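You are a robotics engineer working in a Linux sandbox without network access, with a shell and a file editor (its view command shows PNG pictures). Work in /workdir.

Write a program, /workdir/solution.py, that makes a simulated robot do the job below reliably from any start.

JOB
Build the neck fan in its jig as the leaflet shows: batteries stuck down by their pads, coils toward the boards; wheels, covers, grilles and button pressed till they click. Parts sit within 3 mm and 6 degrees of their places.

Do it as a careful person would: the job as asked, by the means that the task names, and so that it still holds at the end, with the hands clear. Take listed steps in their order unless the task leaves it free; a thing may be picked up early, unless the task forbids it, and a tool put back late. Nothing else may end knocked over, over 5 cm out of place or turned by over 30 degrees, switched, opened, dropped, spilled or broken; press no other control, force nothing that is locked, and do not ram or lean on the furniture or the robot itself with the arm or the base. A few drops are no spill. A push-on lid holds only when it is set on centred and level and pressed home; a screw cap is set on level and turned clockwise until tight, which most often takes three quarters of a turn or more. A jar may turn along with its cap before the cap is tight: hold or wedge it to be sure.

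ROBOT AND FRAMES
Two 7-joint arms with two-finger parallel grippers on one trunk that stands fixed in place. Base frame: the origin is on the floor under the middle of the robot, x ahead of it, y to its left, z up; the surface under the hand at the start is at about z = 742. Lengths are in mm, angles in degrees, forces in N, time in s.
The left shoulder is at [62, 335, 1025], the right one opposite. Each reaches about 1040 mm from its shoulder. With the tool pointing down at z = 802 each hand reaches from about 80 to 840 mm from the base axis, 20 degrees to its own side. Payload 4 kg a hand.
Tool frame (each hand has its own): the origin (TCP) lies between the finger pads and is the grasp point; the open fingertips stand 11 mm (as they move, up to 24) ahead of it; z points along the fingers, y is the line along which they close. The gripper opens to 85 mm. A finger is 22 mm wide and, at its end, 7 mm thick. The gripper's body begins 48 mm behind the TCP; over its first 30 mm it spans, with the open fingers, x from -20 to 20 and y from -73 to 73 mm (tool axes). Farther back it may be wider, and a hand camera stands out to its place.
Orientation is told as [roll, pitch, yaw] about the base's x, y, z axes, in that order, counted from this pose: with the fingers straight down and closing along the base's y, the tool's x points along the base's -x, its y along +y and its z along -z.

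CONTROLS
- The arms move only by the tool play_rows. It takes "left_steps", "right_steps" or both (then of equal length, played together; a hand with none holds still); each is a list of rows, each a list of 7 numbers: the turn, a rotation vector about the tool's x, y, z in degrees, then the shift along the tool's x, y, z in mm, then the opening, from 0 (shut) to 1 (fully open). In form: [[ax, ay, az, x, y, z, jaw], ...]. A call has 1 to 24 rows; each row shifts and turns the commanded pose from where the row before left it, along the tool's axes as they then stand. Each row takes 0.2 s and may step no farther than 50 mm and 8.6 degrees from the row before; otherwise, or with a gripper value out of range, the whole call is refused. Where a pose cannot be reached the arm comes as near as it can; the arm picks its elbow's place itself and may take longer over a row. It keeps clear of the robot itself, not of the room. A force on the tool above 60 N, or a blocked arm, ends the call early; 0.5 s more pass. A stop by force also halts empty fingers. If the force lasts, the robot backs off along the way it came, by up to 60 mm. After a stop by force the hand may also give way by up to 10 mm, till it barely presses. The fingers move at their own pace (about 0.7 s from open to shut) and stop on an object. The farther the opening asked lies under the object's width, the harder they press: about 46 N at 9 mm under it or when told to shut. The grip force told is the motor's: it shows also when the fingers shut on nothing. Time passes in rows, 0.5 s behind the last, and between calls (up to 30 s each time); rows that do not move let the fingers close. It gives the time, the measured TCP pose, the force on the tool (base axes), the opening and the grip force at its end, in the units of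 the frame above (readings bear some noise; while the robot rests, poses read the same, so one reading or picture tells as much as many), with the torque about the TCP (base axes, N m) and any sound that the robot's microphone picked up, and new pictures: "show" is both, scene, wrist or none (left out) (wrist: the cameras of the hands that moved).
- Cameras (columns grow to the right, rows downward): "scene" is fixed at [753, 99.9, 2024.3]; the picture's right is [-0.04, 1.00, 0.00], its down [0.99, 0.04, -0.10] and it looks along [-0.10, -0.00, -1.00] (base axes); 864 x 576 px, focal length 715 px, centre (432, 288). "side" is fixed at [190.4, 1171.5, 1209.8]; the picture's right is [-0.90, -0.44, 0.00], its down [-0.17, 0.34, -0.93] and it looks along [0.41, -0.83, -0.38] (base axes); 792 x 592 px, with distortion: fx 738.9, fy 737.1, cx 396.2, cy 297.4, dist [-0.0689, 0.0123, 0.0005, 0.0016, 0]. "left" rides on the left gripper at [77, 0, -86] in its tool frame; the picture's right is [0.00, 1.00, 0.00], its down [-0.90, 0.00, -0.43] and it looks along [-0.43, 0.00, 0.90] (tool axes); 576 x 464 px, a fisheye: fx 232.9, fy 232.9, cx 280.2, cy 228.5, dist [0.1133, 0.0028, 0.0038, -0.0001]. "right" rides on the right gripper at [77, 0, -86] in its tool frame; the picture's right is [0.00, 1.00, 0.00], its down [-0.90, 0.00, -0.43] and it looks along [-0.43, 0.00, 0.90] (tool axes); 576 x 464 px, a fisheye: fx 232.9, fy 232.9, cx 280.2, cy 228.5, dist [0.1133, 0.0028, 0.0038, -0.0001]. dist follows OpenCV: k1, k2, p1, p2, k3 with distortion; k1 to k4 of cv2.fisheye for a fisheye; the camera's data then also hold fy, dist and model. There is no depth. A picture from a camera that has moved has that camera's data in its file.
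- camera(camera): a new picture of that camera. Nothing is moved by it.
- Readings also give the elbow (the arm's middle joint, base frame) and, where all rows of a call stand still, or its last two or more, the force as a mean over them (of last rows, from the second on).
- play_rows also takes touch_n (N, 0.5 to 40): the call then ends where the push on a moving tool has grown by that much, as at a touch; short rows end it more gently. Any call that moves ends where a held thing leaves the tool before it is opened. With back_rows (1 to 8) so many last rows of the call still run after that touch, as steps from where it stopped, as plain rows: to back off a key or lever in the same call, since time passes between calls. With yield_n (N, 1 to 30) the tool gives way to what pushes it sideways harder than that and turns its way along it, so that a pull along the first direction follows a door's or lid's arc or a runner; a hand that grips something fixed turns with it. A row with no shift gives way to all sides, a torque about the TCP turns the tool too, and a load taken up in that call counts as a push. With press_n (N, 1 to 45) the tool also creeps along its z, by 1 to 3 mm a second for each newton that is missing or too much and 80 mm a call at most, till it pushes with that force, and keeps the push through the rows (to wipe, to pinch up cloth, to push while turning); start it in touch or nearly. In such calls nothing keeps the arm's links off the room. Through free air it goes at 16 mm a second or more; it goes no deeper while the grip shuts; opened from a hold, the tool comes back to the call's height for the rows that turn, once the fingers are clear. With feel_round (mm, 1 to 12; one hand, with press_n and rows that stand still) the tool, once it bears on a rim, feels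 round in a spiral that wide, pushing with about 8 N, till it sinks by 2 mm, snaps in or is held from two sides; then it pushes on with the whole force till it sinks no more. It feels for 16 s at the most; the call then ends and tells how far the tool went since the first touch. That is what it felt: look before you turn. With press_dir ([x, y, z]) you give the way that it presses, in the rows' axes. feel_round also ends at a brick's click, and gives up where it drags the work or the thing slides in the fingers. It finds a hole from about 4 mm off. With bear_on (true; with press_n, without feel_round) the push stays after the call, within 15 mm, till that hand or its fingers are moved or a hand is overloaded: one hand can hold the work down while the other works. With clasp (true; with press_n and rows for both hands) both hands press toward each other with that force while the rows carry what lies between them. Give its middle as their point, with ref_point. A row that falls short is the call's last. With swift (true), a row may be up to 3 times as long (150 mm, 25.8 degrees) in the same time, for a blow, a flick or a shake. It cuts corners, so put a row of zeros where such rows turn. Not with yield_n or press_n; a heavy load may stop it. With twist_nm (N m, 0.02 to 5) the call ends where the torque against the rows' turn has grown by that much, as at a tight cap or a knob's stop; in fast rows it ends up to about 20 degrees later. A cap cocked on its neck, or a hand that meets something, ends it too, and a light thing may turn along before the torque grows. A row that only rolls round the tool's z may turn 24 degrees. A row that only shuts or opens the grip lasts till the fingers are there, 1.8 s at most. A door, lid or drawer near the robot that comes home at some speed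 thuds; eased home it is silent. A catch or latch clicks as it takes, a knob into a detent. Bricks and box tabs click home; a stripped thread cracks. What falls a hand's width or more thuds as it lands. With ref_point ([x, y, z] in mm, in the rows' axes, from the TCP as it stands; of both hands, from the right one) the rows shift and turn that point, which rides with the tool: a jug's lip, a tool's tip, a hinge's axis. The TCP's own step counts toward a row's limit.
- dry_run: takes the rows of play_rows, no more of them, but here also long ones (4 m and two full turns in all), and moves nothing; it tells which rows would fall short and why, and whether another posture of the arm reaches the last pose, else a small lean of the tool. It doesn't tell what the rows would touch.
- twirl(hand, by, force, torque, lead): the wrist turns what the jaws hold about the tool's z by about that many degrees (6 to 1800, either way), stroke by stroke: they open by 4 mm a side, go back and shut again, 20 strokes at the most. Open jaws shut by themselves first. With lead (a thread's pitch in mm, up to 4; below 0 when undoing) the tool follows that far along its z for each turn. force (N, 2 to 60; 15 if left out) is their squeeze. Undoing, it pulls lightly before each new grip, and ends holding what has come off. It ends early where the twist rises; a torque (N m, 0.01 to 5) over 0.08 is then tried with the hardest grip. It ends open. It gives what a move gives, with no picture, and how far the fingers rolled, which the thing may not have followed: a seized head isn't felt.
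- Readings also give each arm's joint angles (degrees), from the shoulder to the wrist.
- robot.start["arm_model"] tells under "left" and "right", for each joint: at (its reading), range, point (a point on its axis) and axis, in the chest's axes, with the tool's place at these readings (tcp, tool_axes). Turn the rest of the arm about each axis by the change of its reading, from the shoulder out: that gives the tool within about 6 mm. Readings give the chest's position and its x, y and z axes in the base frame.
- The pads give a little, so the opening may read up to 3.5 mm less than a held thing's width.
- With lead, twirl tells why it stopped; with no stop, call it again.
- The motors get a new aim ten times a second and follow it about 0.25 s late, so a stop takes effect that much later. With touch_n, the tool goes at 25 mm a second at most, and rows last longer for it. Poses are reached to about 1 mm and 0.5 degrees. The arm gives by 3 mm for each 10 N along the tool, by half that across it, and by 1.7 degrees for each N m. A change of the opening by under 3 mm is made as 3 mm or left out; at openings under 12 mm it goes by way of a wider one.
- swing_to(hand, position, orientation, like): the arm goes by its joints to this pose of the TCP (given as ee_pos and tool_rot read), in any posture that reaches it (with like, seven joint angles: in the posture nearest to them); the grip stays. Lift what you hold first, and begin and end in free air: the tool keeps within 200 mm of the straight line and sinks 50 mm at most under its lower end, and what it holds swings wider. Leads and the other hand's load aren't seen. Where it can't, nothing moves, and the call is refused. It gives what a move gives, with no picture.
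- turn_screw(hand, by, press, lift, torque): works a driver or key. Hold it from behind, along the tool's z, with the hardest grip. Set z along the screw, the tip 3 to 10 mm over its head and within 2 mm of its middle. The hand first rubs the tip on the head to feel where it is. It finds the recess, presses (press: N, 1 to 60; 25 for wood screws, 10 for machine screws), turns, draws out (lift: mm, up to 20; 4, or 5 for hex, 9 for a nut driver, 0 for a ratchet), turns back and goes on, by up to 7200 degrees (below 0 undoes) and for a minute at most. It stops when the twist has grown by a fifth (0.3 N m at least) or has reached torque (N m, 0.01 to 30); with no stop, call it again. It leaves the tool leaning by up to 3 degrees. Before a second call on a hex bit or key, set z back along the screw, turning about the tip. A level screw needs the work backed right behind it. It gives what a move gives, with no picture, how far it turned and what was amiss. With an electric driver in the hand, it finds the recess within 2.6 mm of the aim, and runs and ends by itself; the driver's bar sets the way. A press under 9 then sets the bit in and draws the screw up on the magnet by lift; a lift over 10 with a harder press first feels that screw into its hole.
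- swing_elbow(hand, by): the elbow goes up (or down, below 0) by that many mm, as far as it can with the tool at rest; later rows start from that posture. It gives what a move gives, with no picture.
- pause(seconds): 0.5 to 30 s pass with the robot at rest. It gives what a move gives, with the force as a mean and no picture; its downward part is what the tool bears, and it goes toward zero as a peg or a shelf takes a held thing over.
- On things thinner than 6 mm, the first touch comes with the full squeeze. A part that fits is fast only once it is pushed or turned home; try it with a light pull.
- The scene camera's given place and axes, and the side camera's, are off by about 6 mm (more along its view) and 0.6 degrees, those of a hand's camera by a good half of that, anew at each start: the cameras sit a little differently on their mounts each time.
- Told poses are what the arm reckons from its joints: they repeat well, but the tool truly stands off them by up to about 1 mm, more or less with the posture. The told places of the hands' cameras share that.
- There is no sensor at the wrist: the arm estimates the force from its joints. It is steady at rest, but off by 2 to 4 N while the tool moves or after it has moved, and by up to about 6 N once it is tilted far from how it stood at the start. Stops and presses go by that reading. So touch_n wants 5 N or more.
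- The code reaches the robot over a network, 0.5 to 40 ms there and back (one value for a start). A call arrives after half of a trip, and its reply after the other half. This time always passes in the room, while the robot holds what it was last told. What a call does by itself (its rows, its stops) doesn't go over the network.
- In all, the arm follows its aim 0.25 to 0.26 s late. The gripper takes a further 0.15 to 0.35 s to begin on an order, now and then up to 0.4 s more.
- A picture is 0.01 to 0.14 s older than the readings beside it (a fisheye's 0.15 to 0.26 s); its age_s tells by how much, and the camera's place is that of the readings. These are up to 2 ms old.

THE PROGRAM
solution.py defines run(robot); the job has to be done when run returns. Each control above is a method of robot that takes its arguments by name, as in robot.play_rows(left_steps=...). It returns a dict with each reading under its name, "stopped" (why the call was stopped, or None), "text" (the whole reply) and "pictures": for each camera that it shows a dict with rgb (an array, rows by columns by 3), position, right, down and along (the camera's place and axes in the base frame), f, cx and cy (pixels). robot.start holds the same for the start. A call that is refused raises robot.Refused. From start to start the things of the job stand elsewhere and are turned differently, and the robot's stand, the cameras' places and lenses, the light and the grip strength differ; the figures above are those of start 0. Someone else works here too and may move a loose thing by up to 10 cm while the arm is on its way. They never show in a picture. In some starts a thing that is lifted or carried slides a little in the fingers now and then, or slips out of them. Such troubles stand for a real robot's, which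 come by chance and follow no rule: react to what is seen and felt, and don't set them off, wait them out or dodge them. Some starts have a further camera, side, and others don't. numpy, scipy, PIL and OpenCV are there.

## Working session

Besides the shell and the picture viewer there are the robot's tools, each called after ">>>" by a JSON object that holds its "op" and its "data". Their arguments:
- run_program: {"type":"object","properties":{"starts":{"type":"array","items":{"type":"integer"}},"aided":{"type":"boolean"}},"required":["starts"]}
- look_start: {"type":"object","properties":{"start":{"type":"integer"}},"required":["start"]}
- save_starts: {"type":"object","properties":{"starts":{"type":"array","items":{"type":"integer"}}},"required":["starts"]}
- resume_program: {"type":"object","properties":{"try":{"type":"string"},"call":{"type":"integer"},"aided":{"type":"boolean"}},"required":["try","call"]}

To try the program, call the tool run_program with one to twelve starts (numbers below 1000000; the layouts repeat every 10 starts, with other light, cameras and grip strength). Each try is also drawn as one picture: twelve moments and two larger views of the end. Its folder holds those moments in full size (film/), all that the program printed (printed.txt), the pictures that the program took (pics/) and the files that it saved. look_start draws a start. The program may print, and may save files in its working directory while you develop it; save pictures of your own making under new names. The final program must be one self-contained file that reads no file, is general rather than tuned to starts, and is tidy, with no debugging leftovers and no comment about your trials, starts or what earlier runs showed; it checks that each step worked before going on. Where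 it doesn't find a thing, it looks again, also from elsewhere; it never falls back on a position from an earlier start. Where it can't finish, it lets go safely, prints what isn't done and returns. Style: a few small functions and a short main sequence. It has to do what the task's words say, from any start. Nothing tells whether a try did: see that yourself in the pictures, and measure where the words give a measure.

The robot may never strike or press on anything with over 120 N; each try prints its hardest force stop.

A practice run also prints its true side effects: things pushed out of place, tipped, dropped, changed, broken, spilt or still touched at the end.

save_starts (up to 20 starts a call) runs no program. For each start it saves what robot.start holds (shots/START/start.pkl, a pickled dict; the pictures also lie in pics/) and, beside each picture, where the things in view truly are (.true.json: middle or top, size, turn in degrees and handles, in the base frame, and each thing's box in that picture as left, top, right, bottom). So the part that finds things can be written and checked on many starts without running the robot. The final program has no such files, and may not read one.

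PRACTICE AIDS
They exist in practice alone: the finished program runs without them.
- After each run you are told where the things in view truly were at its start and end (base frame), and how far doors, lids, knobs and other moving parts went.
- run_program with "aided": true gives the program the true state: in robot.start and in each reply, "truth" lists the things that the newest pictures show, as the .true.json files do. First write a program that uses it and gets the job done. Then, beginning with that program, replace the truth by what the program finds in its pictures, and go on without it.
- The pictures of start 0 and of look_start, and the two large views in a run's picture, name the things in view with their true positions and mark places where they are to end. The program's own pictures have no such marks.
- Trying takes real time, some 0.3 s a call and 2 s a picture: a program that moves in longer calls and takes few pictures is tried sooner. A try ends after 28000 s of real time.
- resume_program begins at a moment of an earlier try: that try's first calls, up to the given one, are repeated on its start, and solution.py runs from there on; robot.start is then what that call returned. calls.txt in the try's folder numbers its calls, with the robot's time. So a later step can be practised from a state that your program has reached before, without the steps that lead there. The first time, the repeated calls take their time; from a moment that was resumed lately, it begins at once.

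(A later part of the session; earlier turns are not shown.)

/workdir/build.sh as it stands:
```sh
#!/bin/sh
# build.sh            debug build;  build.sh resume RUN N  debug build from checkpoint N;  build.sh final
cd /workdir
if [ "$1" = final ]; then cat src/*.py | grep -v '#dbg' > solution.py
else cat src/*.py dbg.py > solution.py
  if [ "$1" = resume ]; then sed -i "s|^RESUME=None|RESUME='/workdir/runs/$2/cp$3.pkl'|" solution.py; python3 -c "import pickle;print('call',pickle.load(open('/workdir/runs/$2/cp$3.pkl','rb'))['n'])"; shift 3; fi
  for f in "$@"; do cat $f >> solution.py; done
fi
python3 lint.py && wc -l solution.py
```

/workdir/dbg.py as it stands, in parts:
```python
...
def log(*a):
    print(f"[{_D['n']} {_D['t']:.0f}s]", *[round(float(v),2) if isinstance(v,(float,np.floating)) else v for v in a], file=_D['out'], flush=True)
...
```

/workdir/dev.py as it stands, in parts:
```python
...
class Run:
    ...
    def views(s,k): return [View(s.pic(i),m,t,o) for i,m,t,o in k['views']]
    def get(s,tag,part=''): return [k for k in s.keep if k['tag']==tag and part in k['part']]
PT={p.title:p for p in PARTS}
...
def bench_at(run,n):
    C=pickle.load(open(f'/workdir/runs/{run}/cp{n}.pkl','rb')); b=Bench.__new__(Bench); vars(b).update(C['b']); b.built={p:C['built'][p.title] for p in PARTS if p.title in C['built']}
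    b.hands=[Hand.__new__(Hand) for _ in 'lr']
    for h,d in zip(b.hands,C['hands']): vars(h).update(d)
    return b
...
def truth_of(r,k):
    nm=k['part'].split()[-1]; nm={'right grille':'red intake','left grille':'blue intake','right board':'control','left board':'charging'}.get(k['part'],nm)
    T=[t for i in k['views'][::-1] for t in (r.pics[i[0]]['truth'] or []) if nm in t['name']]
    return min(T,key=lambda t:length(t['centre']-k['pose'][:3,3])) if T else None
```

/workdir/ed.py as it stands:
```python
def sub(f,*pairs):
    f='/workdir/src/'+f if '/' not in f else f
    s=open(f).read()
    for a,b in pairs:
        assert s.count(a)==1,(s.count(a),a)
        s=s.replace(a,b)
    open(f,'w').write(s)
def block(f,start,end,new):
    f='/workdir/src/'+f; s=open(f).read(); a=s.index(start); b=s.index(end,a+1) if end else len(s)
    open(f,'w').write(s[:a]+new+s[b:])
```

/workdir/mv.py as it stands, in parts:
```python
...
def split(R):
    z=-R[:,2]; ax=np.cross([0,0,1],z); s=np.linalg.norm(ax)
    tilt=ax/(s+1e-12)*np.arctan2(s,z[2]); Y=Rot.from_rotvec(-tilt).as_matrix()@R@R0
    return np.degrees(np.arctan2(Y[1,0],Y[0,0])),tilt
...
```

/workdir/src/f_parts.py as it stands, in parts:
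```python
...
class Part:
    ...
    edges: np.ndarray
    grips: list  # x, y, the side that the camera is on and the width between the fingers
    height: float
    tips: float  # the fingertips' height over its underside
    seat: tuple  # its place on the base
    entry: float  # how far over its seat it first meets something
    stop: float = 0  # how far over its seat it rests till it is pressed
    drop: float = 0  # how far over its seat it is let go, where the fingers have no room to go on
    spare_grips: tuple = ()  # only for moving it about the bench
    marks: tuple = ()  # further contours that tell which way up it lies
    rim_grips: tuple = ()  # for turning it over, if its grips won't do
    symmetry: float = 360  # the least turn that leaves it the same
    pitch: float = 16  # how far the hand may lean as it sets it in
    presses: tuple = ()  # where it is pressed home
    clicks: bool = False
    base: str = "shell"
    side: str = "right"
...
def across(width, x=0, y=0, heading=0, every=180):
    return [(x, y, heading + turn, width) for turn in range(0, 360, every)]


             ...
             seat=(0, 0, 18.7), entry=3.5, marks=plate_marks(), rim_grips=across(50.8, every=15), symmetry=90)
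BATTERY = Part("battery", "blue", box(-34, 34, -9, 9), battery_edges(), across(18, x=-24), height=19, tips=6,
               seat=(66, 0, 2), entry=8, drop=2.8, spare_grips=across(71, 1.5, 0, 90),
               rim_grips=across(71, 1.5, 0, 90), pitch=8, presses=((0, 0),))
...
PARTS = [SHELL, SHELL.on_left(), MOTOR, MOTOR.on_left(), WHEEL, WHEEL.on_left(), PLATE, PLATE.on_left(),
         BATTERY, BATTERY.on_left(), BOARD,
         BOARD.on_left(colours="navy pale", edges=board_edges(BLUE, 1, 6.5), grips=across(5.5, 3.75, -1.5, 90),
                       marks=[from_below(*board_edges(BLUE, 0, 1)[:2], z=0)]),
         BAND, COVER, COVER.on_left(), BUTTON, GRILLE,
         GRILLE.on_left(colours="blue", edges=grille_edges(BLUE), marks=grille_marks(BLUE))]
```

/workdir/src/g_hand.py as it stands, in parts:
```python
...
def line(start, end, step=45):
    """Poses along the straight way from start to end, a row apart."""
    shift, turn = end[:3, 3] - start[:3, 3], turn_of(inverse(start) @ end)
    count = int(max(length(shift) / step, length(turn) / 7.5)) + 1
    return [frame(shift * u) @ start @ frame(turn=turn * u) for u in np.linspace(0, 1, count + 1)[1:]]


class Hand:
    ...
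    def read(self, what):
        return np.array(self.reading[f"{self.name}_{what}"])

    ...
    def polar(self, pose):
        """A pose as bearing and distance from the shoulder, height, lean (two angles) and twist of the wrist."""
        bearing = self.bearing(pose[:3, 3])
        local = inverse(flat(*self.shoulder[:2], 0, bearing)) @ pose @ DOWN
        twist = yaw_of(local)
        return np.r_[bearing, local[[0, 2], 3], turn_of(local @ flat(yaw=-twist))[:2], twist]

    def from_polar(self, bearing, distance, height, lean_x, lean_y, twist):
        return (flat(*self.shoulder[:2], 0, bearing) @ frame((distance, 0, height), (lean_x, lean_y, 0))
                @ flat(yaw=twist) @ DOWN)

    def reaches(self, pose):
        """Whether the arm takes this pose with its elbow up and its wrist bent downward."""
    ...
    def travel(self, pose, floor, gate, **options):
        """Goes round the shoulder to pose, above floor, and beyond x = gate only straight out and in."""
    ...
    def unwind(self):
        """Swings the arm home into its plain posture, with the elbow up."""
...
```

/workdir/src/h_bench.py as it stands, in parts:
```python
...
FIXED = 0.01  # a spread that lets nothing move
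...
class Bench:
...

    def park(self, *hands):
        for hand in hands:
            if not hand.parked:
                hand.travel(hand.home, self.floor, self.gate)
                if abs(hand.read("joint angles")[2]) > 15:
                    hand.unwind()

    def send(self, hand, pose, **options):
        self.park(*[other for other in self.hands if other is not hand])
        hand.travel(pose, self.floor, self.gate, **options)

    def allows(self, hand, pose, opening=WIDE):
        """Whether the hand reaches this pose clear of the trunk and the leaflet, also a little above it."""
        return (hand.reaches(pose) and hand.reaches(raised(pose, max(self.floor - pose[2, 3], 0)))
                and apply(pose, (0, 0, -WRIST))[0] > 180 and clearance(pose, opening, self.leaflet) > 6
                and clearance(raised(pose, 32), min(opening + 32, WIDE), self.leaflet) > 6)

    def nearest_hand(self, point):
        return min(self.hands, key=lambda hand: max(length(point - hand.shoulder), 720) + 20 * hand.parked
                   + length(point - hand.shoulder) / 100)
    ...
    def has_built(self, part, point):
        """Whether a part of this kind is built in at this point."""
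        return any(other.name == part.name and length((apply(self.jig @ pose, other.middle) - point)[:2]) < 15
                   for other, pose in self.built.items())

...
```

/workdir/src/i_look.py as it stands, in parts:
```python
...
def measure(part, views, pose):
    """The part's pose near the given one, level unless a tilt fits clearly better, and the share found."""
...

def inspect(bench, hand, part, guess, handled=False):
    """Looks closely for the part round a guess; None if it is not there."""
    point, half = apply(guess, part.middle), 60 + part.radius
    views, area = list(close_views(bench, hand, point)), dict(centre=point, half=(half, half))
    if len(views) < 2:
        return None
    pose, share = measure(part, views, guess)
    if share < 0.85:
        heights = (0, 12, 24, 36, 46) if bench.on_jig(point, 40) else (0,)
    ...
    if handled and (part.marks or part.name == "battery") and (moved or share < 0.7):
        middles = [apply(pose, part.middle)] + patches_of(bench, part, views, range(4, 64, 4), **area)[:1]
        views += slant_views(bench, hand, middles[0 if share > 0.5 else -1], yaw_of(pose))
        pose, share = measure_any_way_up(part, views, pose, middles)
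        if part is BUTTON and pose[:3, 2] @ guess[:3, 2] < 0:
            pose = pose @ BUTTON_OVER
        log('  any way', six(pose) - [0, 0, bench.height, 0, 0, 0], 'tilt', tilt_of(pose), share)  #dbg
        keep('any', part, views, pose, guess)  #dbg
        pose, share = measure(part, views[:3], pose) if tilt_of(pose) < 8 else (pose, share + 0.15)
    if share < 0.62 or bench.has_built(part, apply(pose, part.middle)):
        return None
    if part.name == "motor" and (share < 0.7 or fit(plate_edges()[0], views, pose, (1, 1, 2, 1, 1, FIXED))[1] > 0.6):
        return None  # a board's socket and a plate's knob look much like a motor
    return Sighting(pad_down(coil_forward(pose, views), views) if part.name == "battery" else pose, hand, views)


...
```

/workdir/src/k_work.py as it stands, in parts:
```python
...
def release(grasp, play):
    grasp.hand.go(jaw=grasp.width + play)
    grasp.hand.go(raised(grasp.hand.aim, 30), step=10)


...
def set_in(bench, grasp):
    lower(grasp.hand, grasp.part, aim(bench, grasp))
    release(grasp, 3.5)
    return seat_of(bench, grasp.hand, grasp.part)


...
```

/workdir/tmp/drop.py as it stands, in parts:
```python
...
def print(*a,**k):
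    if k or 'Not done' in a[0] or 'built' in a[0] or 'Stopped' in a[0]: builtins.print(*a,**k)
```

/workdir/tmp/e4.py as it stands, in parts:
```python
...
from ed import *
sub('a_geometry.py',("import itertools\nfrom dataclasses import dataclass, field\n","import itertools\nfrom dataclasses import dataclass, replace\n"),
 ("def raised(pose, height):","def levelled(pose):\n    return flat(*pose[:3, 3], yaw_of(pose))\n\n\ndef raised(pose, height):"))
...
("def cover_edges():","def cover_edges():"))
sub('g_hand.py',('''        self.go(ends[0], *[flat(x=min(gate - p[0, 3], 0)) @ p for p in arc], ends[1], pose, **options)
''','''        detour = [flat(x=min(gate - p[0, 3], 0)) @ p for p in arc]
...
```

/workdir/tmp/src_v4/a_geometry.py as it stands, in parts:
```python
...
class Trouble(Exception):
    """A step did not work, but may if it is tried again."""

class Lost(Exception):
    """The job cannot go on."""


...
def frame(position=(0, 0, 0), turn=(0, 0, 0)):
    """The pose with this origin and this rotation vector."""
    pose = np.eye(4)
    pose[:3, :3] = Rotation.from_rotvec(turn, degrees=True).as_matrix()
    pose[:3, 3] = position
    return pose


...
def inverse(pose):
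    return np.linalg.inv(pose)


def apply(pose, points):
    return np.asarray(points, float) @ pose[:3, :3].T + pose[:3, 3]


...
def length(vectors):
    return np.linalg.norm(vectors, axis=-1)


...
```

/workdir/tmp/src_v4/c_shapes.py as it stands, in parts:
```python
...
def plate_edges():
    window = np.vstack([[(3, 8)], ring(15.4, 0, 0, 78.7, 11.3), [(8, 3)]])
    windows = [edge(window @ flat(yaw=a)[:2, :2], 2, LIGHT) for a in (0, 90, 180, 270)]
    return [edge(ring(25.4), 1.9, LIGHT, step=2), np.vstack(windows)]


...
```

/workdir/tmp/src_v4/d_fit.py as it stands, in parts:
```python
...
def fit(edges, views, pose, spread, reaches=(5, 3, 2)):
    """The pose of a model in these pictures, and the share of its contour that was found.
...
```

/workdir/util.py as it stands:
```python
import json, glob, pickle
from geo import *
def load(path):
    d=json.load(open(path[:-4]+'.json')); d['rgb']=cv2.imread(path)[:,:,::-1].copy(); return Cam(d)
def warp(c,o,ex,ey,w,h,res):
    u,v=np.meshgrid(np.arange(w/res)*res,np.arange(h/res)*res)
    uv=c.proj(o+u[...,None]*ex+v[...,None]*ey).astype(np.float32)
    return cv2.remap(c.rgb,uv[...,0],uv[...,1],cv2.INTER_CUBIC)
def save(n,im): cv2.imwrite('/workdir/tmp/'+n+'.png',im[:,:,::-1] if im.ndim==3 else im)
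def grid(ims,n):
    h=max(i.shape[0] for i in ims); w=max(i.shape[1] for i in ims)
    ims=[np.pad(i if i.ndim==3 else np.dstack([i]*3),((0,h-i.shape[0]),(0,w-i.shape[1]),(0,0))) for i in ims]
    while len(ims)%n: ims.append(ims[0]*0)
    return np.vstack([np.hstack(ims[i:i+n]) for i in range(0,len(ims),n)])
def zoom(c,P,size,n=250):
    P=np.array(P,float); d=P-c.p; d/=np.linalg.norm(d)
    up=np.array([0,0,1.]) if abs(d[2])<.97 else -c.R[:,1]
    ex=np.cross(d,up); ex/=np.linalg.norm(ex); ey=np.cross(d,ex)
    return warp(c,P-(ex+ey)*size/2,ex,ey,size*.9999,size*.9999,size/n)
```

View /workdir/tmp/a.png

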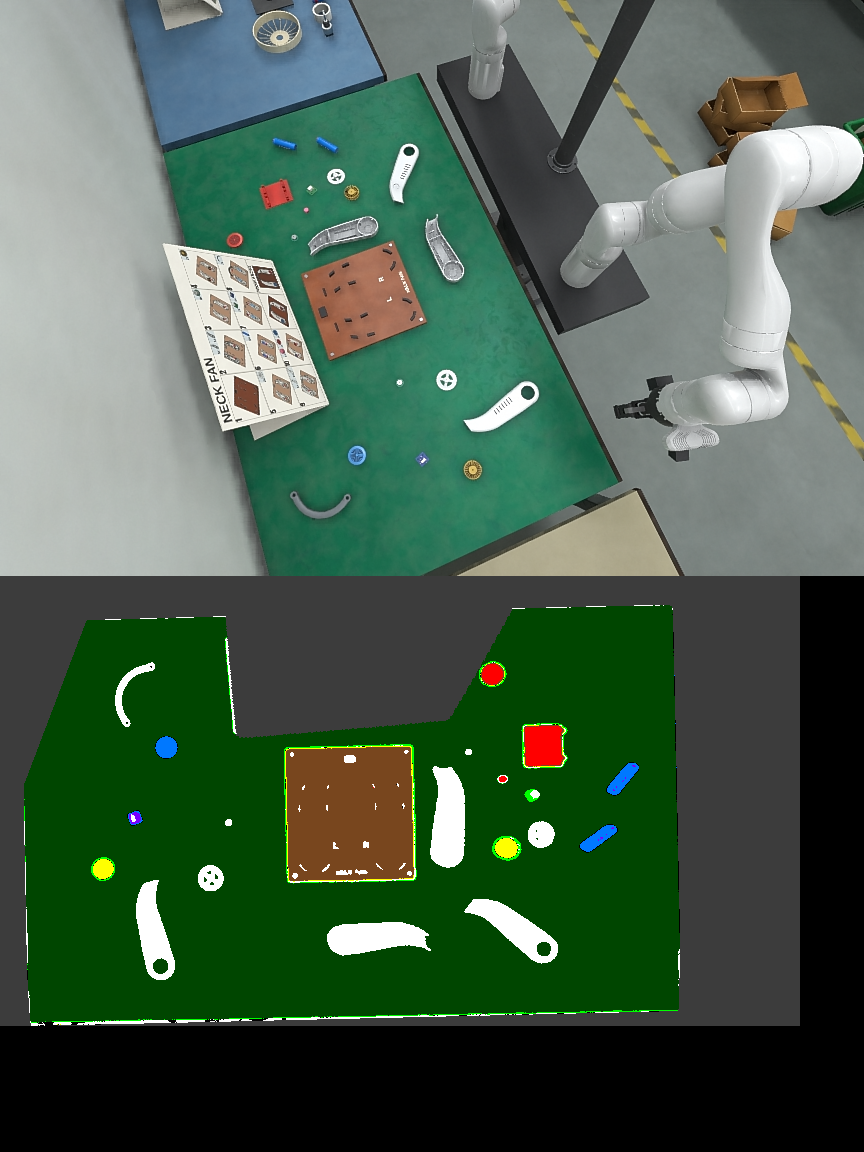

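```bash
cd /workdir && nproc && python3 - <<'EOF'
from ed import *
sub('f_parts.py',("across(18, x=-24)","across(18, x=-22)"),
 ("    spare_grips: tuple","    slack: float = 3.5  # how much wider than the part the fingers open in its seat\n    spare_grips: tuple"),
 ("entry=8, drop=2.8, spare_grips","entry=8, drop=2.8, slack=2.5, spare_grips"))
sub('k_work.py',("release(grasp, 3.5)","release(grasp, grasp.part.slack)"))
sub('i_look.py',('''    if share < 0.62 or bench.has_built(part, apply(pose, part.middle)):
        return None
    if part.name == "motor" and (share < 0.7 or fit(plate_edges()[0], views, pose, (1, 1, 2, 1, 1, FIXED))[1] > 0.6):
        return None  # a board's socket and a plate's knob look much like a motor
''','''    if share < 0.62 or bench.has_built(part, apply(pose, part.middle)) or mistaken(part, views, pose, share):
        return None
'''),
('def inspect(','''def mistaken(part, views, pose, share):
    """Whether what was found is rather another part that looks much like this one."""
    if part.name == "motor":  # a board's socket, or a plate's knob
        return share < 0.7 or fit(plate_edges()[0], views, pose, (1, 1, 2, 1, 1, FIXED))[1] > 0.6
    return any(measure(twin, views, pose)[1] > share + 0.05 for twin in PARTS
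               if twin.name == part.name in ("shell", "cover") and twin is not part)


def inspect('''),
("(pose, share + 0.15)","(pose, share + 0.15 * bool(part.marks))"))
sub('h_bench.py',('''        return any(other.name == part.name and length((apply(self.jig @ pose, other.middle) - point)[:2]) < 15
                   for other, pose in self.built.items())''','''        return any(np.all(abs(apply(inverse(self.jig @ pose), point) - other.middle)[:2] < (max(part.radius, 13), 13))
                   for other, pose in self.built.items() if other.name == part.name)'''))
EOF
cat > tmp/conf.py <<'EOF'
import sys; sys.path.insert(0,'/workdir')
import dev
from dev import *
from multiprocessing import Pool
cv2.setNumThreads(1)
G=[['right shell','left shell','right cover','left cover','neck band','right motor','right window plate','right board','left board'],['right button','right grille'],['right battery','left grille','left board']]
def job(a):
    run,title=a; r=Run(run); b=bench_at(run,0); out=[]
    ks=r.get('seen',title)
    for k in ks[:1]+ks[-1:]:
        V=r.views(k); dev.close_views=lambda *a:iter(V)
        L=[]; dev.log=lambda *a: L.append(a)
        for t in {t for g in G if any(x.split()[-1]==title.split()[-1] and (x==title or 'grille' not in x) for x in g) for t in g}:
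            p=PT[t]
            if t==title: continue
            s=dev.inspect(b,b.hands[0],p,frame(apply(k['pose'],PT[title].middle)-p.middle))
            if s:
                tr=truth_of(r,dict(part=t,views=k['views'],pose=s.pose@frame(p.middle)))
                T=[x for i in k['views'] for x in r.pics[i[0]]['truth']]; m=apply(s.pose,p.middle)
                near=min(T,key=lambda x:length((x['centre']-m)[:2]))
                nm={'right grille':'red intake','left grille':'blue intake','right board':'control','left board':'charging','right shell':'right bare','left shell':'left bare','right cover':'right shell cover','left cover':'left shell cover'}.get(t,t.split()[-1])
                ok=any(nm in x['name'] and length((x['centre']-m)[:2])<(25 if p.radius>40 else 6) for x in T)
                if not ok: out.append(f"{run} {k['n']} looking for {t} at {title}: took {near['name']} d={length((near['centre']-m)[:2]):.0f} z={m[2]-b.height:.0f} share {[round(l[-1],2) for l in L if 'seen' in l[0]]}")
    return out
if __name__=='__main__':
    with Pool(4) as P:
        for o in P.imap(job,[(r,t) for r in sys.argv[1:] for t in PT]):
            for l in o: print(l,flush=True)
EOF
time OMP_NUM_THREADS=1 timeout 570 python3 tmp/conf.py 031_start31 031_start38
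```

```text
2
real	9m30.018s
user	0m0.303s
sys	0m0.047s
```

```bash
cd /workdir && pkill -f conf.py; sed -i 's/^    with Pool(4) as P:/    if 1:/; s/P.imap(job/map(job/; s/^    return out/    return out+["."+title]/' tmp/conf.py && (OMP_NUM_THREADS=1 nohup python3 tmp/conf.py 031_start31 031_start38 031_start33 > tmp/conf.txt 2>&1 &) ; sleep 100; cat tmp/conf.txt
```

```text
.right shell
```

```bash
cd /workdir && tail -n 22 runs/031_start34/printed.txt | cut -c1-200; grep -l "fell short" runs/*/printed.txt; tail -n 4 runs/031_start34/calls.txt; python3 - <<'EOF'
from dev import *
r=Run('031_start34'); b=bench_at('031_start34',8)
h=b.hands[1]; print(b.gate,b.floor,h.polar(h.home))
h.aim=h.from_polar(25.85,614.95,800,0,0,-56.76)
def go(*poses,**o):
    path=[h.aim]
    for p in poses: path+=line(path[-1],p)
    for p in path: print(h.polar(p),h.reaches(p))
h.go=go; h.travel(h.home,b.floor,b.gate)
EOF
```

```text
  File "<frozen runpy>", line 203, in _run_module_as_main
  File "<frozen runpy>", line 88, in _run_code
  File "solution.py", line 1432, in run
    try: _run(_Spy(robot))
         ~~~~^^^^^^^^^^^^^
  File "solution.py", line 1388, in run
    bench.park(*bench.hands)
    ~~~~~~~~~~^^^^^^^^^^^^^^
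  File "solution.py", line 748, in park
    hand.travel(hand.home, self.floor, self.gate)
    ~~~~~~~~~~~^^^^^^^^^^^^^^^^^^^^^^^^^^^^^^^^^^
  File "solution.py", line 684, in travel
    self.go(ends[0], *(ends if close else detour), ends[1], pose, **options)
    ~~~~~~~^^^^^^^^^^^^^^^^^^^^^^^^^^^^^^^^^^^^^^^^^^^^^^^^^^^^^^^^^^^^^^^^^
  File "solution.py", line 662, in go
    if not self.move(*poses, **options):
           ~~~~~~~~~^^^^^^^^^^^^^^^^^^^
  File "solution.py", line 658, in move
    raise Trouble("the arm fell short")
<run_path>.Trouble: the arm fell short
runs/031_start34/printed.txt
723 1262.7 s play_rows
724 1264.7 s play_rows
725 1270.0 s play_rows
726 1270.9 s play_rows
716.0807133791315 830.1943984196365 [-75.96 371.08 913.83  -0.    -0.     0.  ]
[ 25.85 614.95 800.    -0.     0.   -56.76] True
[ 25.85 614.95 830.19  -0.     0.   -56.76] True
[ 25.85 614.95 830.19  -0.     0.   -56.76] True
[ 22.66 602.75 832.98  -0.     0.   -55.07] True
[ 19.35 592.5  835.77  -0.     0.   -53.27] True
[ 15.94 584.28 838.56  -0.     0.   -51.35] True
[ 12.44 578.19 841.35  -0.     0.   -49.36] True
[  8.88 574.3  844.13  -0.     0.   -47.3 ] True
[  4.89 559.69 847.62  -0.     0.   -45.19] True
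[  0.71 547.93 851.1   -0.     0.   -42.88] True
[ -3.63 539.2  854.59  -0.     0.   -40.42] True
[ -8.09 533.66 858.07  -0.     0.   -37.84] True
[-12.06 519.38 861.56  -0.     0.   -35.75] True
[-16.23 507.73 865.04  -0.     0.   -33.45] True
[-20.58 498.89 868.53  -0.     0.   -30.98] True
[-25.06 493.01 872.01  -0.     0.   -28.38] True
[-29.01 479.07 875.5   -0.     0.   -26.31] True
[-33.17 467.53 878.98  -0.     0.   -24.02] True
[-37.53 458.58 882.47  -0.     0.   -21.54] True
[-42.03 452.37 885.95  -0.     0.   -18.92] True
[-47.31 434.7  890.6   -0.     0.   -16.14] True
[-52.99 421.01 895.25  -0.     0.   -12.96] True
[-58.99 411.72 899.89  -0.     0.    -9.46] True
[-64.25 394.45 904.54  -0.     0.    -6.71] True
[-69.93 380.77 909.19  -0.     0.    -3.54] True
[-75.96 371.08 913.83  -0.    -0.     0.  ] True
[-75.96 371.08 913.83  -0.    -0.    -0.  ] True
[-75.96 371.08 913.83  -0.    -0.     0.  ] True
```

```bash
cd /workdir && grep -n "class Trouble" -B2 -A8 src/a_geometry.py; python3 - <<'EOF'
from ed import *
sub('a_geometry.py',("class Lost(",'''class FellShort(Trouble):
    """An arm did not get to where it was sent."""


class Lost('''))
sub('g_hand.py',('raise Trouble("the arm fell short")','raise FellShort("the arm fell short")'))
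block('h_bench.py','    def park(','    def allows(','''    def park(self, *hands):
        for hand in hands:
            if not hand.parked:
                with suppress(FellShort):
                    hand.travel(hand.home, self.floor, self.gate)
                if not hand.parked or abs(hand.read("joint angles")[2]) > 15:
                    hand.unwind()

    def send(self, hand, pose, **options):
        """Takes one hand to a pose with the other out of the way; by way of home if its arm has wound itself up."""
        self.park(*[other for other in self.hands if other is not hand])
        try:
            hand.travel(pose, self.floor, self.gate, **options)
        except FellShort:
            log('  FELL SHORT', hand.read("joint angles"))  #dbg
            self.park(hand)
            hand.travel(pose, self.floor, self.gate, **options)

''')
sub('k_work.py',('''    bench.park(*bench.hands)
    missing''','''    with suppress(Trouble, robot.Refused):
        bench.park(*bench.hands)
    missing'''))
EOF
./build.sh; sleep 400; cat tmp/conf.txt
```

```text
15-
16-
17:class Trouble(Exception):
18-    """A step did not work, but may if it is tried again."""
19-
20-
21-class Lost(Exception):
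22-    """The job cannot go on."""
23-
24-
25-# ---------------------------------------------------------------- geometry
1454 solution.py
.right shell
.left shell
.right motor
.left motor
.right wheel
.left wheel
.right window plate
.left window plate
.right battery
.left battery
.right board
```

>>> {"op": "run_program", "data": {"starts": [32,34,36,40,41,42,43,44,45,47,48,49], "aided": true}}

```text
start 32: the program ran to its end; ended at 1898 s after 930 calls; force stops 0; side effects: none; picture: runs/033_start32/film.png
truly, at the start (base frame, mm): left bare shell middle [651.0, 231.0, 743.0], turned -91.0 degrees; blower motor middle [380.0, 192.0, 739.0], turned 41.0 degrees; window plate middle [514.0, 421.0, 737.0], turned -79.0 degrees; padded battery middle [783.0, -432.0, 742.0], turned 64.0 degrees; charging board middle [812.0, 367.0, 737.0], turned 115.0 degrees; right bare shell middle [405.0, 48.0, 743.0], turned -166.0 degrees; blower motor middle [628.0, -125.0, 739.0], turned -77.0 degrees; window plate middle [716.0, -142.0, 737.0], turned 160.0 degrees; padded battery middle [628.0, -384.0, 742.0], turned 78.0 degrees; control board middle [874.0, -197.0, 737.0], turned -147.0 degrees; neck band middle [801.0, 494.0, 738.0], turned -87.0 degrees; blower wheel middle [890.0, 331.0, 738.0], turned 62.0 degrees; left shell cover middle [663.0, 335.0, 740.0], turned -86.0 degrees; blue intake grille middle [587.0, 442.0, 737.0], turned -15.0 degrees; blower wheel middle [462.0, -340.0, 738.0], turned 139.0 degrees; right shell cover middle [434.0, -206.0, 741.0], turned 116.0 degrees
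truly, at the end (base frame, mm): left bare shell middle [620.0, 117.0, 755.0], turned -92.0 degrees; blower motor middle [550.0, 126.0, 753.0], turned 75.0 degrees; window plate middle [551.0, 126.0, 768.0], turned -93.0 degrees; padded battery middle [611.0, -28.0, 756.0], turned -2.0 degrees; charging board middle [812.0, 367.0, 737.0], turned 115.0 degrees; right bare shell middle [613.0, -22.0, 755.0], turned -93.0 degrees; blower motor middle [544.0, -25.0, 753.0], turned -95.0 degrees; window plate middle [543.0, -24.0, 768.0], turned 177.0 degrees; padded battery middle [618.0, 123.0, 756.0], turned -2.0 degrees; control board middle [413.0, -654.0, 743.0], turned 154.0 degrees; neck band middle [801.0, 494.0, 738.0], turned -87.0 degrees; blower wheel middle [550.0, 126.0, 756.0], turned 14.0 degrees; left shell cover middle [663.0, 335.0, 740.0], turned -86.0 degrees; blue intake grille middle [587.0, 442.0, 737.0], turned -15.0 degrees; blower wheel middle [544.0, -25.0, 756.0], turned 138.0 degrees; right shell cover middle [434.0, -206.0, 741.0], turned 116.0 degrees
left shell: it is no longer where it was
left motor: it slipped out of the fingers
right board: the arm fell short
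right board: it slipped out of the fingers
right board: out of reach
Stopped: the right board is nowhere to be seen the right way up.
Not done: right board, left board, neck band, right cover, left cover, right button, right grille, left grille

start 34: the simulator could not run this start; take another

start 36: the program ran to its end; ended at 2190 s after 1177 calls; force stops 0; side effects: none; picture: runs/033_start36/film.png
truly, at the start (base frame, mm): left bare shell middle [377.0, 144.0, 747.0], turned -173.0 degrees; blower motor middle [607.0, 438.0, 743.0], turned -70.0 degrees; window plate middle [495.0, 473.0, 741.0], turned -122.0 degrees; padded battery middle [577.0, -293.0, 746.0], turned -53.0 degrees; charging board middle [616.0, 625.0, 741.0], turned 22.0 degrees; right bare shell middle [618.0, 8.0, 747.0], turned -94.0 degrees; blower motor middle [748.0, -38.0, 743.0], turned -152.0 degrees; window plate middle [584.0, -187.0, 741.0], turned -174.0 degrees; padded battery middle [695.0, -340.0, 746.0], turned -39.0 degrees; control board middle [662.0, -167.0, 741.0], turned -150.0 degrees; neck band middle [870.0, 635.0, 742.0], turned -24.0 degrees; blower wheel middle [514.0, 689.0, 743.0], turned -16.0 degrees; left shell cover middle [389.0, 586.0, 744.0], turned -75.0 degrees; blue intake grille middle [758.0, 562.0, 741.0], turned -173.0 degrees; blower wheel middle [557.0, -115.0, 743.0], turned -164.0 degrees; right shell cover middle [396.0, -126.0, 745.0], turned -38.0 degrees
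truly, at the end (base frame, mm): left bare shell middle [609.0, 266.0, 759.0], turned -89.0 degrees; blower motor middle [539.0, 270.0, 757.0], turned -81.0 degrees; window plate middle [539.0, 271.0, 773.0], turned -171.0 degrees; padded battery middle [606.0, 272.0, 760.0], turned 1.0 degrees; charging board middle [663.0, 271.0, 763.0], turned -89.0 degrees; right bare shell middle [612.0, 128.0, 759.0], turned -89.0 degrees; blower motor middle [543.0, 121.0, 757.0], turned 178.0 degrees; window plate middle [543.0, 120.0, 773.0], turned 179.0 degrees; padded battery middle [610.0, 122.0, 760.0], turned 1.0 degrees; control board middle [667.0, 126.0, 763.0], turned -88.0 degrees; neck band middle [712.0, 199.0, 760.0], turned -88.0 degrees; blower wheel middle [539.0, 270.0, 760.0], turned -59.0 degrees; left shell cover middle [609.0, 266.0, 774.0], turned -89.0 degrees; blue intake grille middle [539.0, 270.0, 783.0], turned 173.0 degrees; blower wheel middle [543.0, 121.0, 760.0], turned -116.0 degrees; right shell cover middle [612.0, 128.0, 775.0], turned -90.0 degrees
right board: it is no longer where it was
left board: it slid in the fingers
neck band: it slipped out of the fingers
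The neck fan is built.

start 40: the program ran to its end; ended at 2692 s after 1351 calls; force stops 0; side effects: none; picture: runs/033_start40/film.png
truly, at the start (base frame, mm): left bare shell middle [642.0, 320.0, 759.0], turned -84.0 degrees; blower motor middle [472.0, 174.0, 755.0], turned 168.0 degrees; window plate middle [697.0, 605.0, 753.0], turned -142.0 degrees; padded battery middle [870.0, -160.0, 758.0], turned 140.0 degrees; charging board middle [853.0, 471.0, 753.0], turned -64.0 degrees; right bare shell middle [710.0, -54.0, 759.0], turned -84.0 degrees; blower motor middle [744.0, -303.0, 755.0], turned 34.0 degrees; window plate middle [596.0, -311.0, 753.0], turned 4.0 degrees; padded battery middle [707.0, -377.0, 758.0], turned 131.0 degrees; control board middle [735.0, -243.0, 753.0], turned -55.0 degrees; neck band middle [575.0, 408.0, 754.0], turned -163.0 degrees; blower wheel middle [594.0, 691.0, 754.0], turned -60.0 degrees; left shell cover middle [352.0, 285.0, 756.0], turned -170.0 degrees; blue intake grille middle [712.0, 412.0, 753.0], turned -76.0 degrees; blower wheel middle [958.0, -305.0, 754.0], turned 148.0 degrees; right shell cover middle [699.0, -154.0, 757.0], turned -89.0 degrees
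truly, at the end (base frame, mm): left bare shell middle [649.0, 200.0, 771.0], turned -84.0 degrees; blower motor middle [579.0, 198.0, 769.0], turned -171.0 degrees; window plate middle [579.0, 197.0, 784.0], turned -173.0 degrees; padded battery middle [645.0, 205.0, 772.0], turned 6.0 degrees; charging board middle [702.0, 209.0, 775.0], turned -81.0 degrees; right bare shell middle [663.0, 62.0, 771.0], turned -84.0 degrees; blower motor middle [595.0, 48.0, 769.0], turned 39.0 degrees; window plate middle [596.0, 48.0, 784.0], turned 92.0 degrees; padded battery middle [661.0, 56.0, 772.0], turned 6.0 degrees; control board middle [717.0, 64.0, 775.0], turned -84.0 degrees; neck band middle [757.0, 142.0, 772.0], turned -84.0 degrees; blower wheel middle [579.0, 198.0, 772.0], turned -84.0 degrees; left shell cover middle [649.0, 200.0, 786.0], turned -83.0 degrees; blue intake grille middle [579.0, 198.0, 795.0], turned -70.0 degrees; blower wheel middle [595.0, 48.0, 772.0], turned 170.0 degrees; right shell cover middle [663.0, 62.0, 787.0], turned -84.0 degrees
right shell: it slipped out of the fingers
right shell: it slipped out of the fingers
left shell: it slipped out of the fingers
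right motor: it slipped out of the fingers
right window plate: it slipped out of the fingers
right window plate: it slipped out of the fingers
right window plate: it slipped out of the fingers
left board: it slipped out of the fingers
The neck fan is built.

start 41: the program ran to its end; ended at 2206 s after 1135 calls; force stops 0; side effects: none; picture: runs/033_start41/film.png
truly, at the start (base frame, mm): left bare shell middle [418.0, 155.0, 752.0], turned -158.0 degrees; blower motor middle [579.0, 688.0, 748.0], turned -60.0 degrees; window plate middle [677.0, 533.0, 746.0], turned -22.0 degrees; padded battery middle [760.0, -316.0, 751.0], turned -157.0 degrees; charging board middle [658.0, 428.0, 746.0], turned -59.0 degrees; right bare shell middle [615.0, 27.0, 752.0], turned -89.0 degrees; blower motor middle [423.0, 14.0, 748.0], turned 44.0 degrees; window plate middle [809.0, -296.0, 746.0], turned 10.0 degrees; padded battery middle [500.0, -133.0, 751.0], turned -85.0 degrees; control board middle [681.0, -251.0, 746.0], turned -76.0 degrees; neck band middle [808.0, 689.0, 747.0], turned -9.0 degrees; blower wheel middle [526.0, 468.0, 748.0], turned -76.0 degrees; left shell cover middle [408.0, 411.0, 749.0], turned 20.0 degrees; blue intake grille middle [577.0, 627.0, 746.0], turned 14.0 degrees; blower wheel middle [600.0, -181.0, 748.0], turned 53.0 degrees; right shell cover middle [649.0, -66.0, 750.0], turned -85.0 degrees
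truly, at the end (base frame, mm): left bare shell middle [615.0, 280.0, 764.0], turned -88.0 degrees; blower motor middle [545.0, 283.0, 762.0], turned -89.0 degrees; window plate middle [546.0, 284.0, 778.0], turned -87.0 degrees; padded battery middle [613.0, 286.0, 765.0], turned 2.0 degrees; charging board middle [670.0, 285.0, 768.0], turned -90.0 degrees; right bare shell middle [620.0, 141.0, 764.0], turned -88.0 degrees; blower motor middle [551.0, 132.0, 762.0], turned 89.0 degrees; window plate middle [551.0, 132.0, 778.0], turned 1.0 degrees; padded battery middle [618.0, 135.0, 765.0], turned 3.0 degrees; control board middle [674.0, 139.0, 768.0], turned -88.0 degrees; neck band middle [719.0, 213.0, 765.0], turned -88.0 degrees; blower wheel middle [545.0, 283.0, 765.0], turned -90.0 degrees; left shell cover middle [615.0, 280.0, 779.0], turned -89.0 degrees; blue intake grille middle [546.0, 284.0, 788.0], turned -8.0 degrees; blower wheel middle [551.0, 132.0, 765.0], turned 35.0 degrees; right shell cover middle [620.0, 141.0, 780.0], turned -88.0 degrees
neck band: it slipped out of the fingers
neck band: it slipped out of the fingers
left grille: it slipped out of the fingers
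The neck fan is built.

start 42: the simulator could not run this start; take another

start 43: the program did not end by itself; ended at 1002 s after 609 calls; force stops 0; side effects: none; picture: runs/033_start43/film.png
truly, at the start (base frame, mm): left bare shell middle [476.0, 27.0, 754.0], turned -171.0 degrees; blower motor middle [627.0, 367.0, 750.0], turned 133.0 degrees; window plate middle [522.0, 430.0, 748.0], turned 82.0 degrees; padded battery middle [668.0, -307.0, 753.0], turned 59.0 degrees; charging board middle [655.0, 103.0, 748.0], turned -35.0 degrees; right bare shell middle [388.0, -191.0, 754.0], turned 0.0 degrees; blower motor middle [606.0, -471.0, 750.0], turned -168.0 degrees; window plate middle [695.0, -529.0, 748.0], turned -178.0 degrees; padded battery middle [738.0, -215.0, 759.0], turned 91.0 degrees; control board middle [731.0, -315.0, 748.0], turned 169.0 degrees; neck band middle [717.0, 252.0, 749.0], turned -174.0 degrees; blower wheel middle [690.0, 471.0, 749.0], turned 141.0 degrees; left shell cover middle [481.0, 257.0, 750.0], turned -102.0 degrees; blue intake grille middle [932.0, 283.0, 747.0], turned 26.0 degrees; blower wheel middle [815.0, -329.0, 749.0], turned -97.0 degrees; right shell cover middle [391.0, -434.0, 752.0], turned -30.0 degrees
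truly, at the end (base frame, mm): left bare shell middle [634.0, 0.0, 766.0], turned -87.0 degrees; blower motor middle [564.0, 2.0, 764.0], turned 136.0 degrees; window plate middle [564.0, 2.0, 779.0], turned 3.0 degrees; padded battery middle [638.0, -145.0, 767.0], turned 3.0 degrees; charging board middle [655.0, 103.0, 748.0], turned -35.0 degrees; right bare shell middle [641.0, -139.0, 766.0], turned -87.0 degrees; blower motor middle [571.0, -148.0, 764.0], turned -151.0 degrees; window plate middle [571.0, -148.0, 779.0], turned -177.0 degrees; padded battery middle [631.0, 5.0, 767.0], turned 3.0 degrees; control board middle [731.0, -315.0, 748.0], turned 169.0 degrees; neck band middle [717.0, 252.0, 749.0], turned -174.0 degrees; blower wheel middle [564.0, 2.0, 767.0], turned 116.0 degrees; left shell cover middle [481.0, 257.0, 750.0], turned -102.0 degrees; blue intake grille middle [932.0, 283.0, 747.0], turned 26.0 degrees; blower wheel middle [571.0, -148.0, 767.0], turned -95.0 degrees; right shell cover middle [391.0, -434.0, 752.0], turned -30.0 degrees
right motor: it is no longer where it was

start 44: the program ran to its end; ended at 1850 s after 1001 calls; force stops 0; side effects: none; picture: runs/033_start44/film.png
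truly, at the start (base frame, mm): left bare shell middle [693.0, 178.0, 758.0], turned -105.0 degrees; blower motor middle [718.0, 533.0, 753.0], turned 18.0 degrees; window plate middle [498.0, 222.0, 751.0], turned -76.0 degrees; padded battery middle [549.0, -388.0, 756.0], turned 94.0 degrees; charging board middle [849.0, 156.0, 751.0], turned -44.0 degrees; right bare shell middle [447.0, -157.0, 758.0], turned -42.0 degrees; blower motor middle [612.0, -444.0, 753.0], turned 6.0 degrees; window plate middle [630.0, -333.0, 751.0], turned -86.0 degrees; padded battery middle [701.0, -329.0, 756.0], turned -101.0 degrees; control board middle [659.0, -402.0, 751.0], turned -71.0 degrees; neck band middle [845.0, 429.0, 753.0], turned -46.0 degrees; blower wheel middle [371.0, 201.0, 753.0], turned 24.0 degrees; left shell cover middle [752.0, 292.0, 754.0], turned -97.0 degrees; blue intake grille middle [643.0, 422.0, 751.0], turned -158.0 degrees; blower wheel middle [517.0, -495.0, 753.0], turned 31.0 degrees; right shell cover middle [695.0, -201.0, 756.0], turned 62.0 degrees
truly, at the end (base frame, mm): left bare shell middle [656.0, 51.0, 770.0], turned -93.0 degrees; blower motor middle [586.0, 61.0, 767.0], turned 1.0 degrees; window plate middle [587.0, 61.0, 783.0], turned -91.0 degrees; padded battery middle [646.0, -93.0, 770.0], turned -3.0 degrees; charging board middle [710.0, 52.0, 773.0], turned -94.0 degrees; right bare shell middle [648.0, -88.0, 770.0], turned -93.0 degrees; blower motor middle [578.0, -90.0, 767.0], turned 16.0 degrees; window plate middle [579.0, -89.0, 783.0], turned -94.0 degrees; padded battery middle [653.0, 57.0, 770.0], turned -3.0 degrees; control board middle [702.0, -93.0, 773.0], turned -93.0 degrees; neck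 band middle [754.0, -23.0, 771.0], turned -93.0 degrees; blower wheel middle [586.0, 61.0, 770.0], turned -40.0 degrees; left shell cover middle [656.0, 51.0, 784.0], turned -93.0 degrees; blue intake grille middle [587.0, 60.0, 793.0], turned -176.0 degrees; blower wheel middle [578.0, -90.0, 770.0], turned 39.0 degrees; right shell cover middle [648.0, -88.0, 786.0], turned -93.0 degrees
The neck fan is built.

start 45: the simulator could not run this start; take another

start 47: the program ran to its end; ended at 2273 s after 1204 calls; force stops 0; side effects: none; picture: runs/033_start47/film.png
truly, at the start (base frame, mm): left bare shell middle [560.0, 189.0, 755.0], turned 100.0 degrees; blower motor middle [493.0, 486.0, 750.0], turned -47.0 degrees; window plate middle [641.0, 476.0, 748.0], turned 3.0 degrees; padded battery middle [466.0, -243.0, 753.0], turned -165.0 degrees; charging board middle [523.0, 422.0, 748.0], turned 10.0 degrees; right bare shell middle [499.0, -471.0, 755.0], turned -143.0 degrees; blower motor middle [825.0, -302.0, 750.0], turned 23.0 degrees; window plate middle [565.0, -323.0, 748.0], turned -100.0 degrees; padded battery middle [806.0, -484.0, 753.0], turned 108.0 degrees; control board middle [688.0, -434.0, 748.0], turned 110.0 degrees; neck band middle [905.0, 474.0, 750.0], turned -133.0 degrees; blower wheel middle [728.0, 276.0, 750.0], turned 109.0 degrees; left shell cover middle [580.0, 324.0, 751.0], turned -69.0 degrees; blue intake grille middle [765.0, 422.0, 748.0], turned -68.0 degrees; blower wheel middle [419.0, 48.0, 750.0], turned 110.0 degrees; right shell cover middle [702.0, -204.0, 753.0], turned 157.0 degrees
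truly, at the end (base frame, mm): left bare shell middle [620.0, 85.0, 767.0], turned -89.0 degrees; blower motor middle [551.0, 89.0, 764.0], turned -58.0 degrees; window plate middle [551.0, 89.0, 780.0], turned 1.0 degrees; padded battery middle [617.0, 91.0, 767.0], turned 1.0 degrees; charging board middle [675.0, 89.0, 770.0], turned -88.0 degrees; right bare shell middle [623.0, -54.0, 767.0], turned -89.0 degrees; blower motor middle [554.0, -61.0, 764.0], turned 25.0 degrees; window plate middle [554.0, -61.0, 780.0], turned -89.0 degrees; padded battery middle [621.0, -60.0, 767.0], turned 1.0 degrees; control board middle [680.0, -55.0, 770.0], turned -89.0 degrees; neck band middle [724.0, 18.0, 768.0], turned -89.0 degrees; blower wheel middle [551.0, 89.0, 767.0], turned 108.0 degrees; left shell cover middle [620.0, 85.0, 781.0], turned -88.0 degrees; blue intake grille middle [550.0, 89.0, 790.0], turned -81.0 degrees; blower wheel middle [554.0, -61.0, 767.0], turned 68.0 degrees; right shell cover middle [623.0, -54.0, 783.0], turned -89.0 degrees
left board: it slipped out of the fingers
right button: it slipped out of the fingers
The neck fan is built.

start 48: the program ran to its end; ended at 2054 s after 1156 calls; force stops 0; side effects: none; picture: runs/033_start48/film.png
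truly, at the start (base frame, mm): left bare shell middle [412.0, 214.0, 756.0], turned 167.0 degrees; blower motor middle [540.0, 547.0, 752.0], turned -108.0 degrees; window plate middle [839.0, 455.0, 750.0], turned 57.0 degrees; padded battery middle [605.0, 112.0, 767.0], turned -92.0 degrees; charging board middle [658.0, 359.0, 750.0], turned 48.0 degrees; right bare shell middle [537.0, -120.0, 756.0], turned -77.0 degrees; blower motor middle [548.0, -281.0, 752.0], turned 165.0 degrees; window plate middle [963.0, -139.0, 750.0], turned -104.0 degrees; padded battery middle [835.0, -305.0, 755.0], turned 165.0 degrees; control board middle [646.0, -243.0, 750.0], turned 158.0 degrees; neck band middle [696.0, 626.0, 751.0], turned -135.0 degrees; blower wheel middle [440.0, 523.0, 751.0], turned -60.0 degrees; left shell cover middle [596.0, 448.0, 752.0], turned -78.0 degrees; blue intake grille middle [754.0, 417.0, 749.0], turned 45.0 degrees; blower wheel middle [537.0, -356.0, 751.0], turned 25.0 degrees; right shell cover middle [769.0, -142.0, 754.0], turned 101.0 degrees
truly, at the end (base frame, mm): left bare shell middle [619.0, 211.0, 768.0], turned -84.0 degrees; blower motor middle [549.0, 210.0, 766.0], turned -132.0 degrees; window plate middle [549.0, 210.0, 781.0], turned 7.0 degrees; padded battery middle [617.0, 216.0, 769.0], turned 5.0 degrees; charging board middle [673.0, 219.0, 772.0], turned -84.0 degrees; right bare shell middle [633.0, 73.0, 768.0], turned -84.0 degrees; blower motor middle [565.0, 61.0, 766.0], turned 174.0 degrees; window plate middle [565.0, 60.0, 781.0], turned -86.0 degrees; padded battery middle [632.0, 67.0, 769.0], turned 6.0 degrees; control board middle [687.0, 75.0, 772.0], turned -84.0 degrees; neck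 band middle [728.0, 152.0, 769.0], turned -84.0 degrees; blower wheel middle [549.0, 210.0, 769.0], turned -84.0 degrees; left shell cover middle [619.0, 211.0, 782.0], turned -84.0 degrees; blue intake grille middle [549.0, 210.0, 791.0], turned 50.0 degrees; blower wheel middle [565.0, 61.0, 769.0], turned 36.0 degrees; right shell cover middle [633.0, 73.0, 784.0], turned -85.0 degrees
left board: it slipped out of the fingers
The neck fan is built.

start 49: the program did not end by itself; ended at 1105 s after 656 calls; force stops 0; side effects: none; picture: runs/033_start49/film.png
truly, at the start (base frame, mm): left bare shell middle [668.0, 287.0, 743.0], turned -89.0 degrees; blower motor middle [528.0, 406.0, 739.0], turned 20.0 degrees; window plate middle [633.0, 518.0, 737.0], turned -173.0 degrees; padded battery middle [540.0, -274.0, 742.0], turned 135.0 degrees; charging board middle [527.0, 278.0, 737.0], turned 153.0 degrees; right bare shell middle [741.0, -61.0, 743.0], turned -85.0 degrees; blower motor middle [557.0, -81.0, 739.0], turned 151.0 degrees; window plate middle [560.0, -397.0, 737.0], turned -30.0 degrees; padded battery middle [765.0, -366.0, 742.0], turned -107.0 degrees; control board middle [699.0, -327.0, 737.0], turned -131.0 degrees; neck band middle [830.0, 543.0, 738.0], turned 152.0 degrees; blower wheel middle [705.0, 593.0, 739.0], turned 6.0 degrees; left shell cover middle [713.0, 396.0, 740.0], turned -92.0 degrees; blue intake grille middle [477.0, 523.0, 737.0], turned -18.0 degrees; blower wheel middle [487.0, 32.0, 739.0], turned 85.0 degrees; right shell cover middle [683.0, -170.0, 741.0], turned -93.0 degrees
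truly, at the end (base frame, mm): left bare shell middle [641.0, 173.0, 755.0], turned -85.0 degrees; blower motor middle [586.0, 23.0, 753.0], turned 10.0 degrees; window plate middle [572.0, 172.0, 769.0], turned -175.0 degrees; padded battery middle [638.0, 178.0, 756.0], turned 5.0 degrees; charging board middle [527.0, 278.0, 737.0], turned 153.0 degrees; right bare shell middle [654.0, 35.0, 755.0], turned -85.0 degrees; blower motor middle [571.0, 172.0, 753.0], turned -158.0 degrees; window plate middle [585.0, 23.0, 769.0], turned 4.0 degrees; padded battery middle [652.0, 30.0, 756.0], turned 5.0 degrees; control board middle [699.0, -327.0, 737.0], turned -131.0 degrees; neck band middle [830.0, 543.0, 738.0], turned 152.0 degrees; blower wheel middle [571.0, 172.0, 756.0], turned -1.0 degrees; left shell cover middle [713.0, 396.0, 740.0], turned -92.0 degrees; blue intake grille middle [477.0, 523.0, 737.0], turned -18.0 degrees; blower wheel middle [586.0, 23.0, 756.0], turned 116.0 degrees; right shell cover middle [683.0, -170.0, 741.0], turned -93.0 degrees
```

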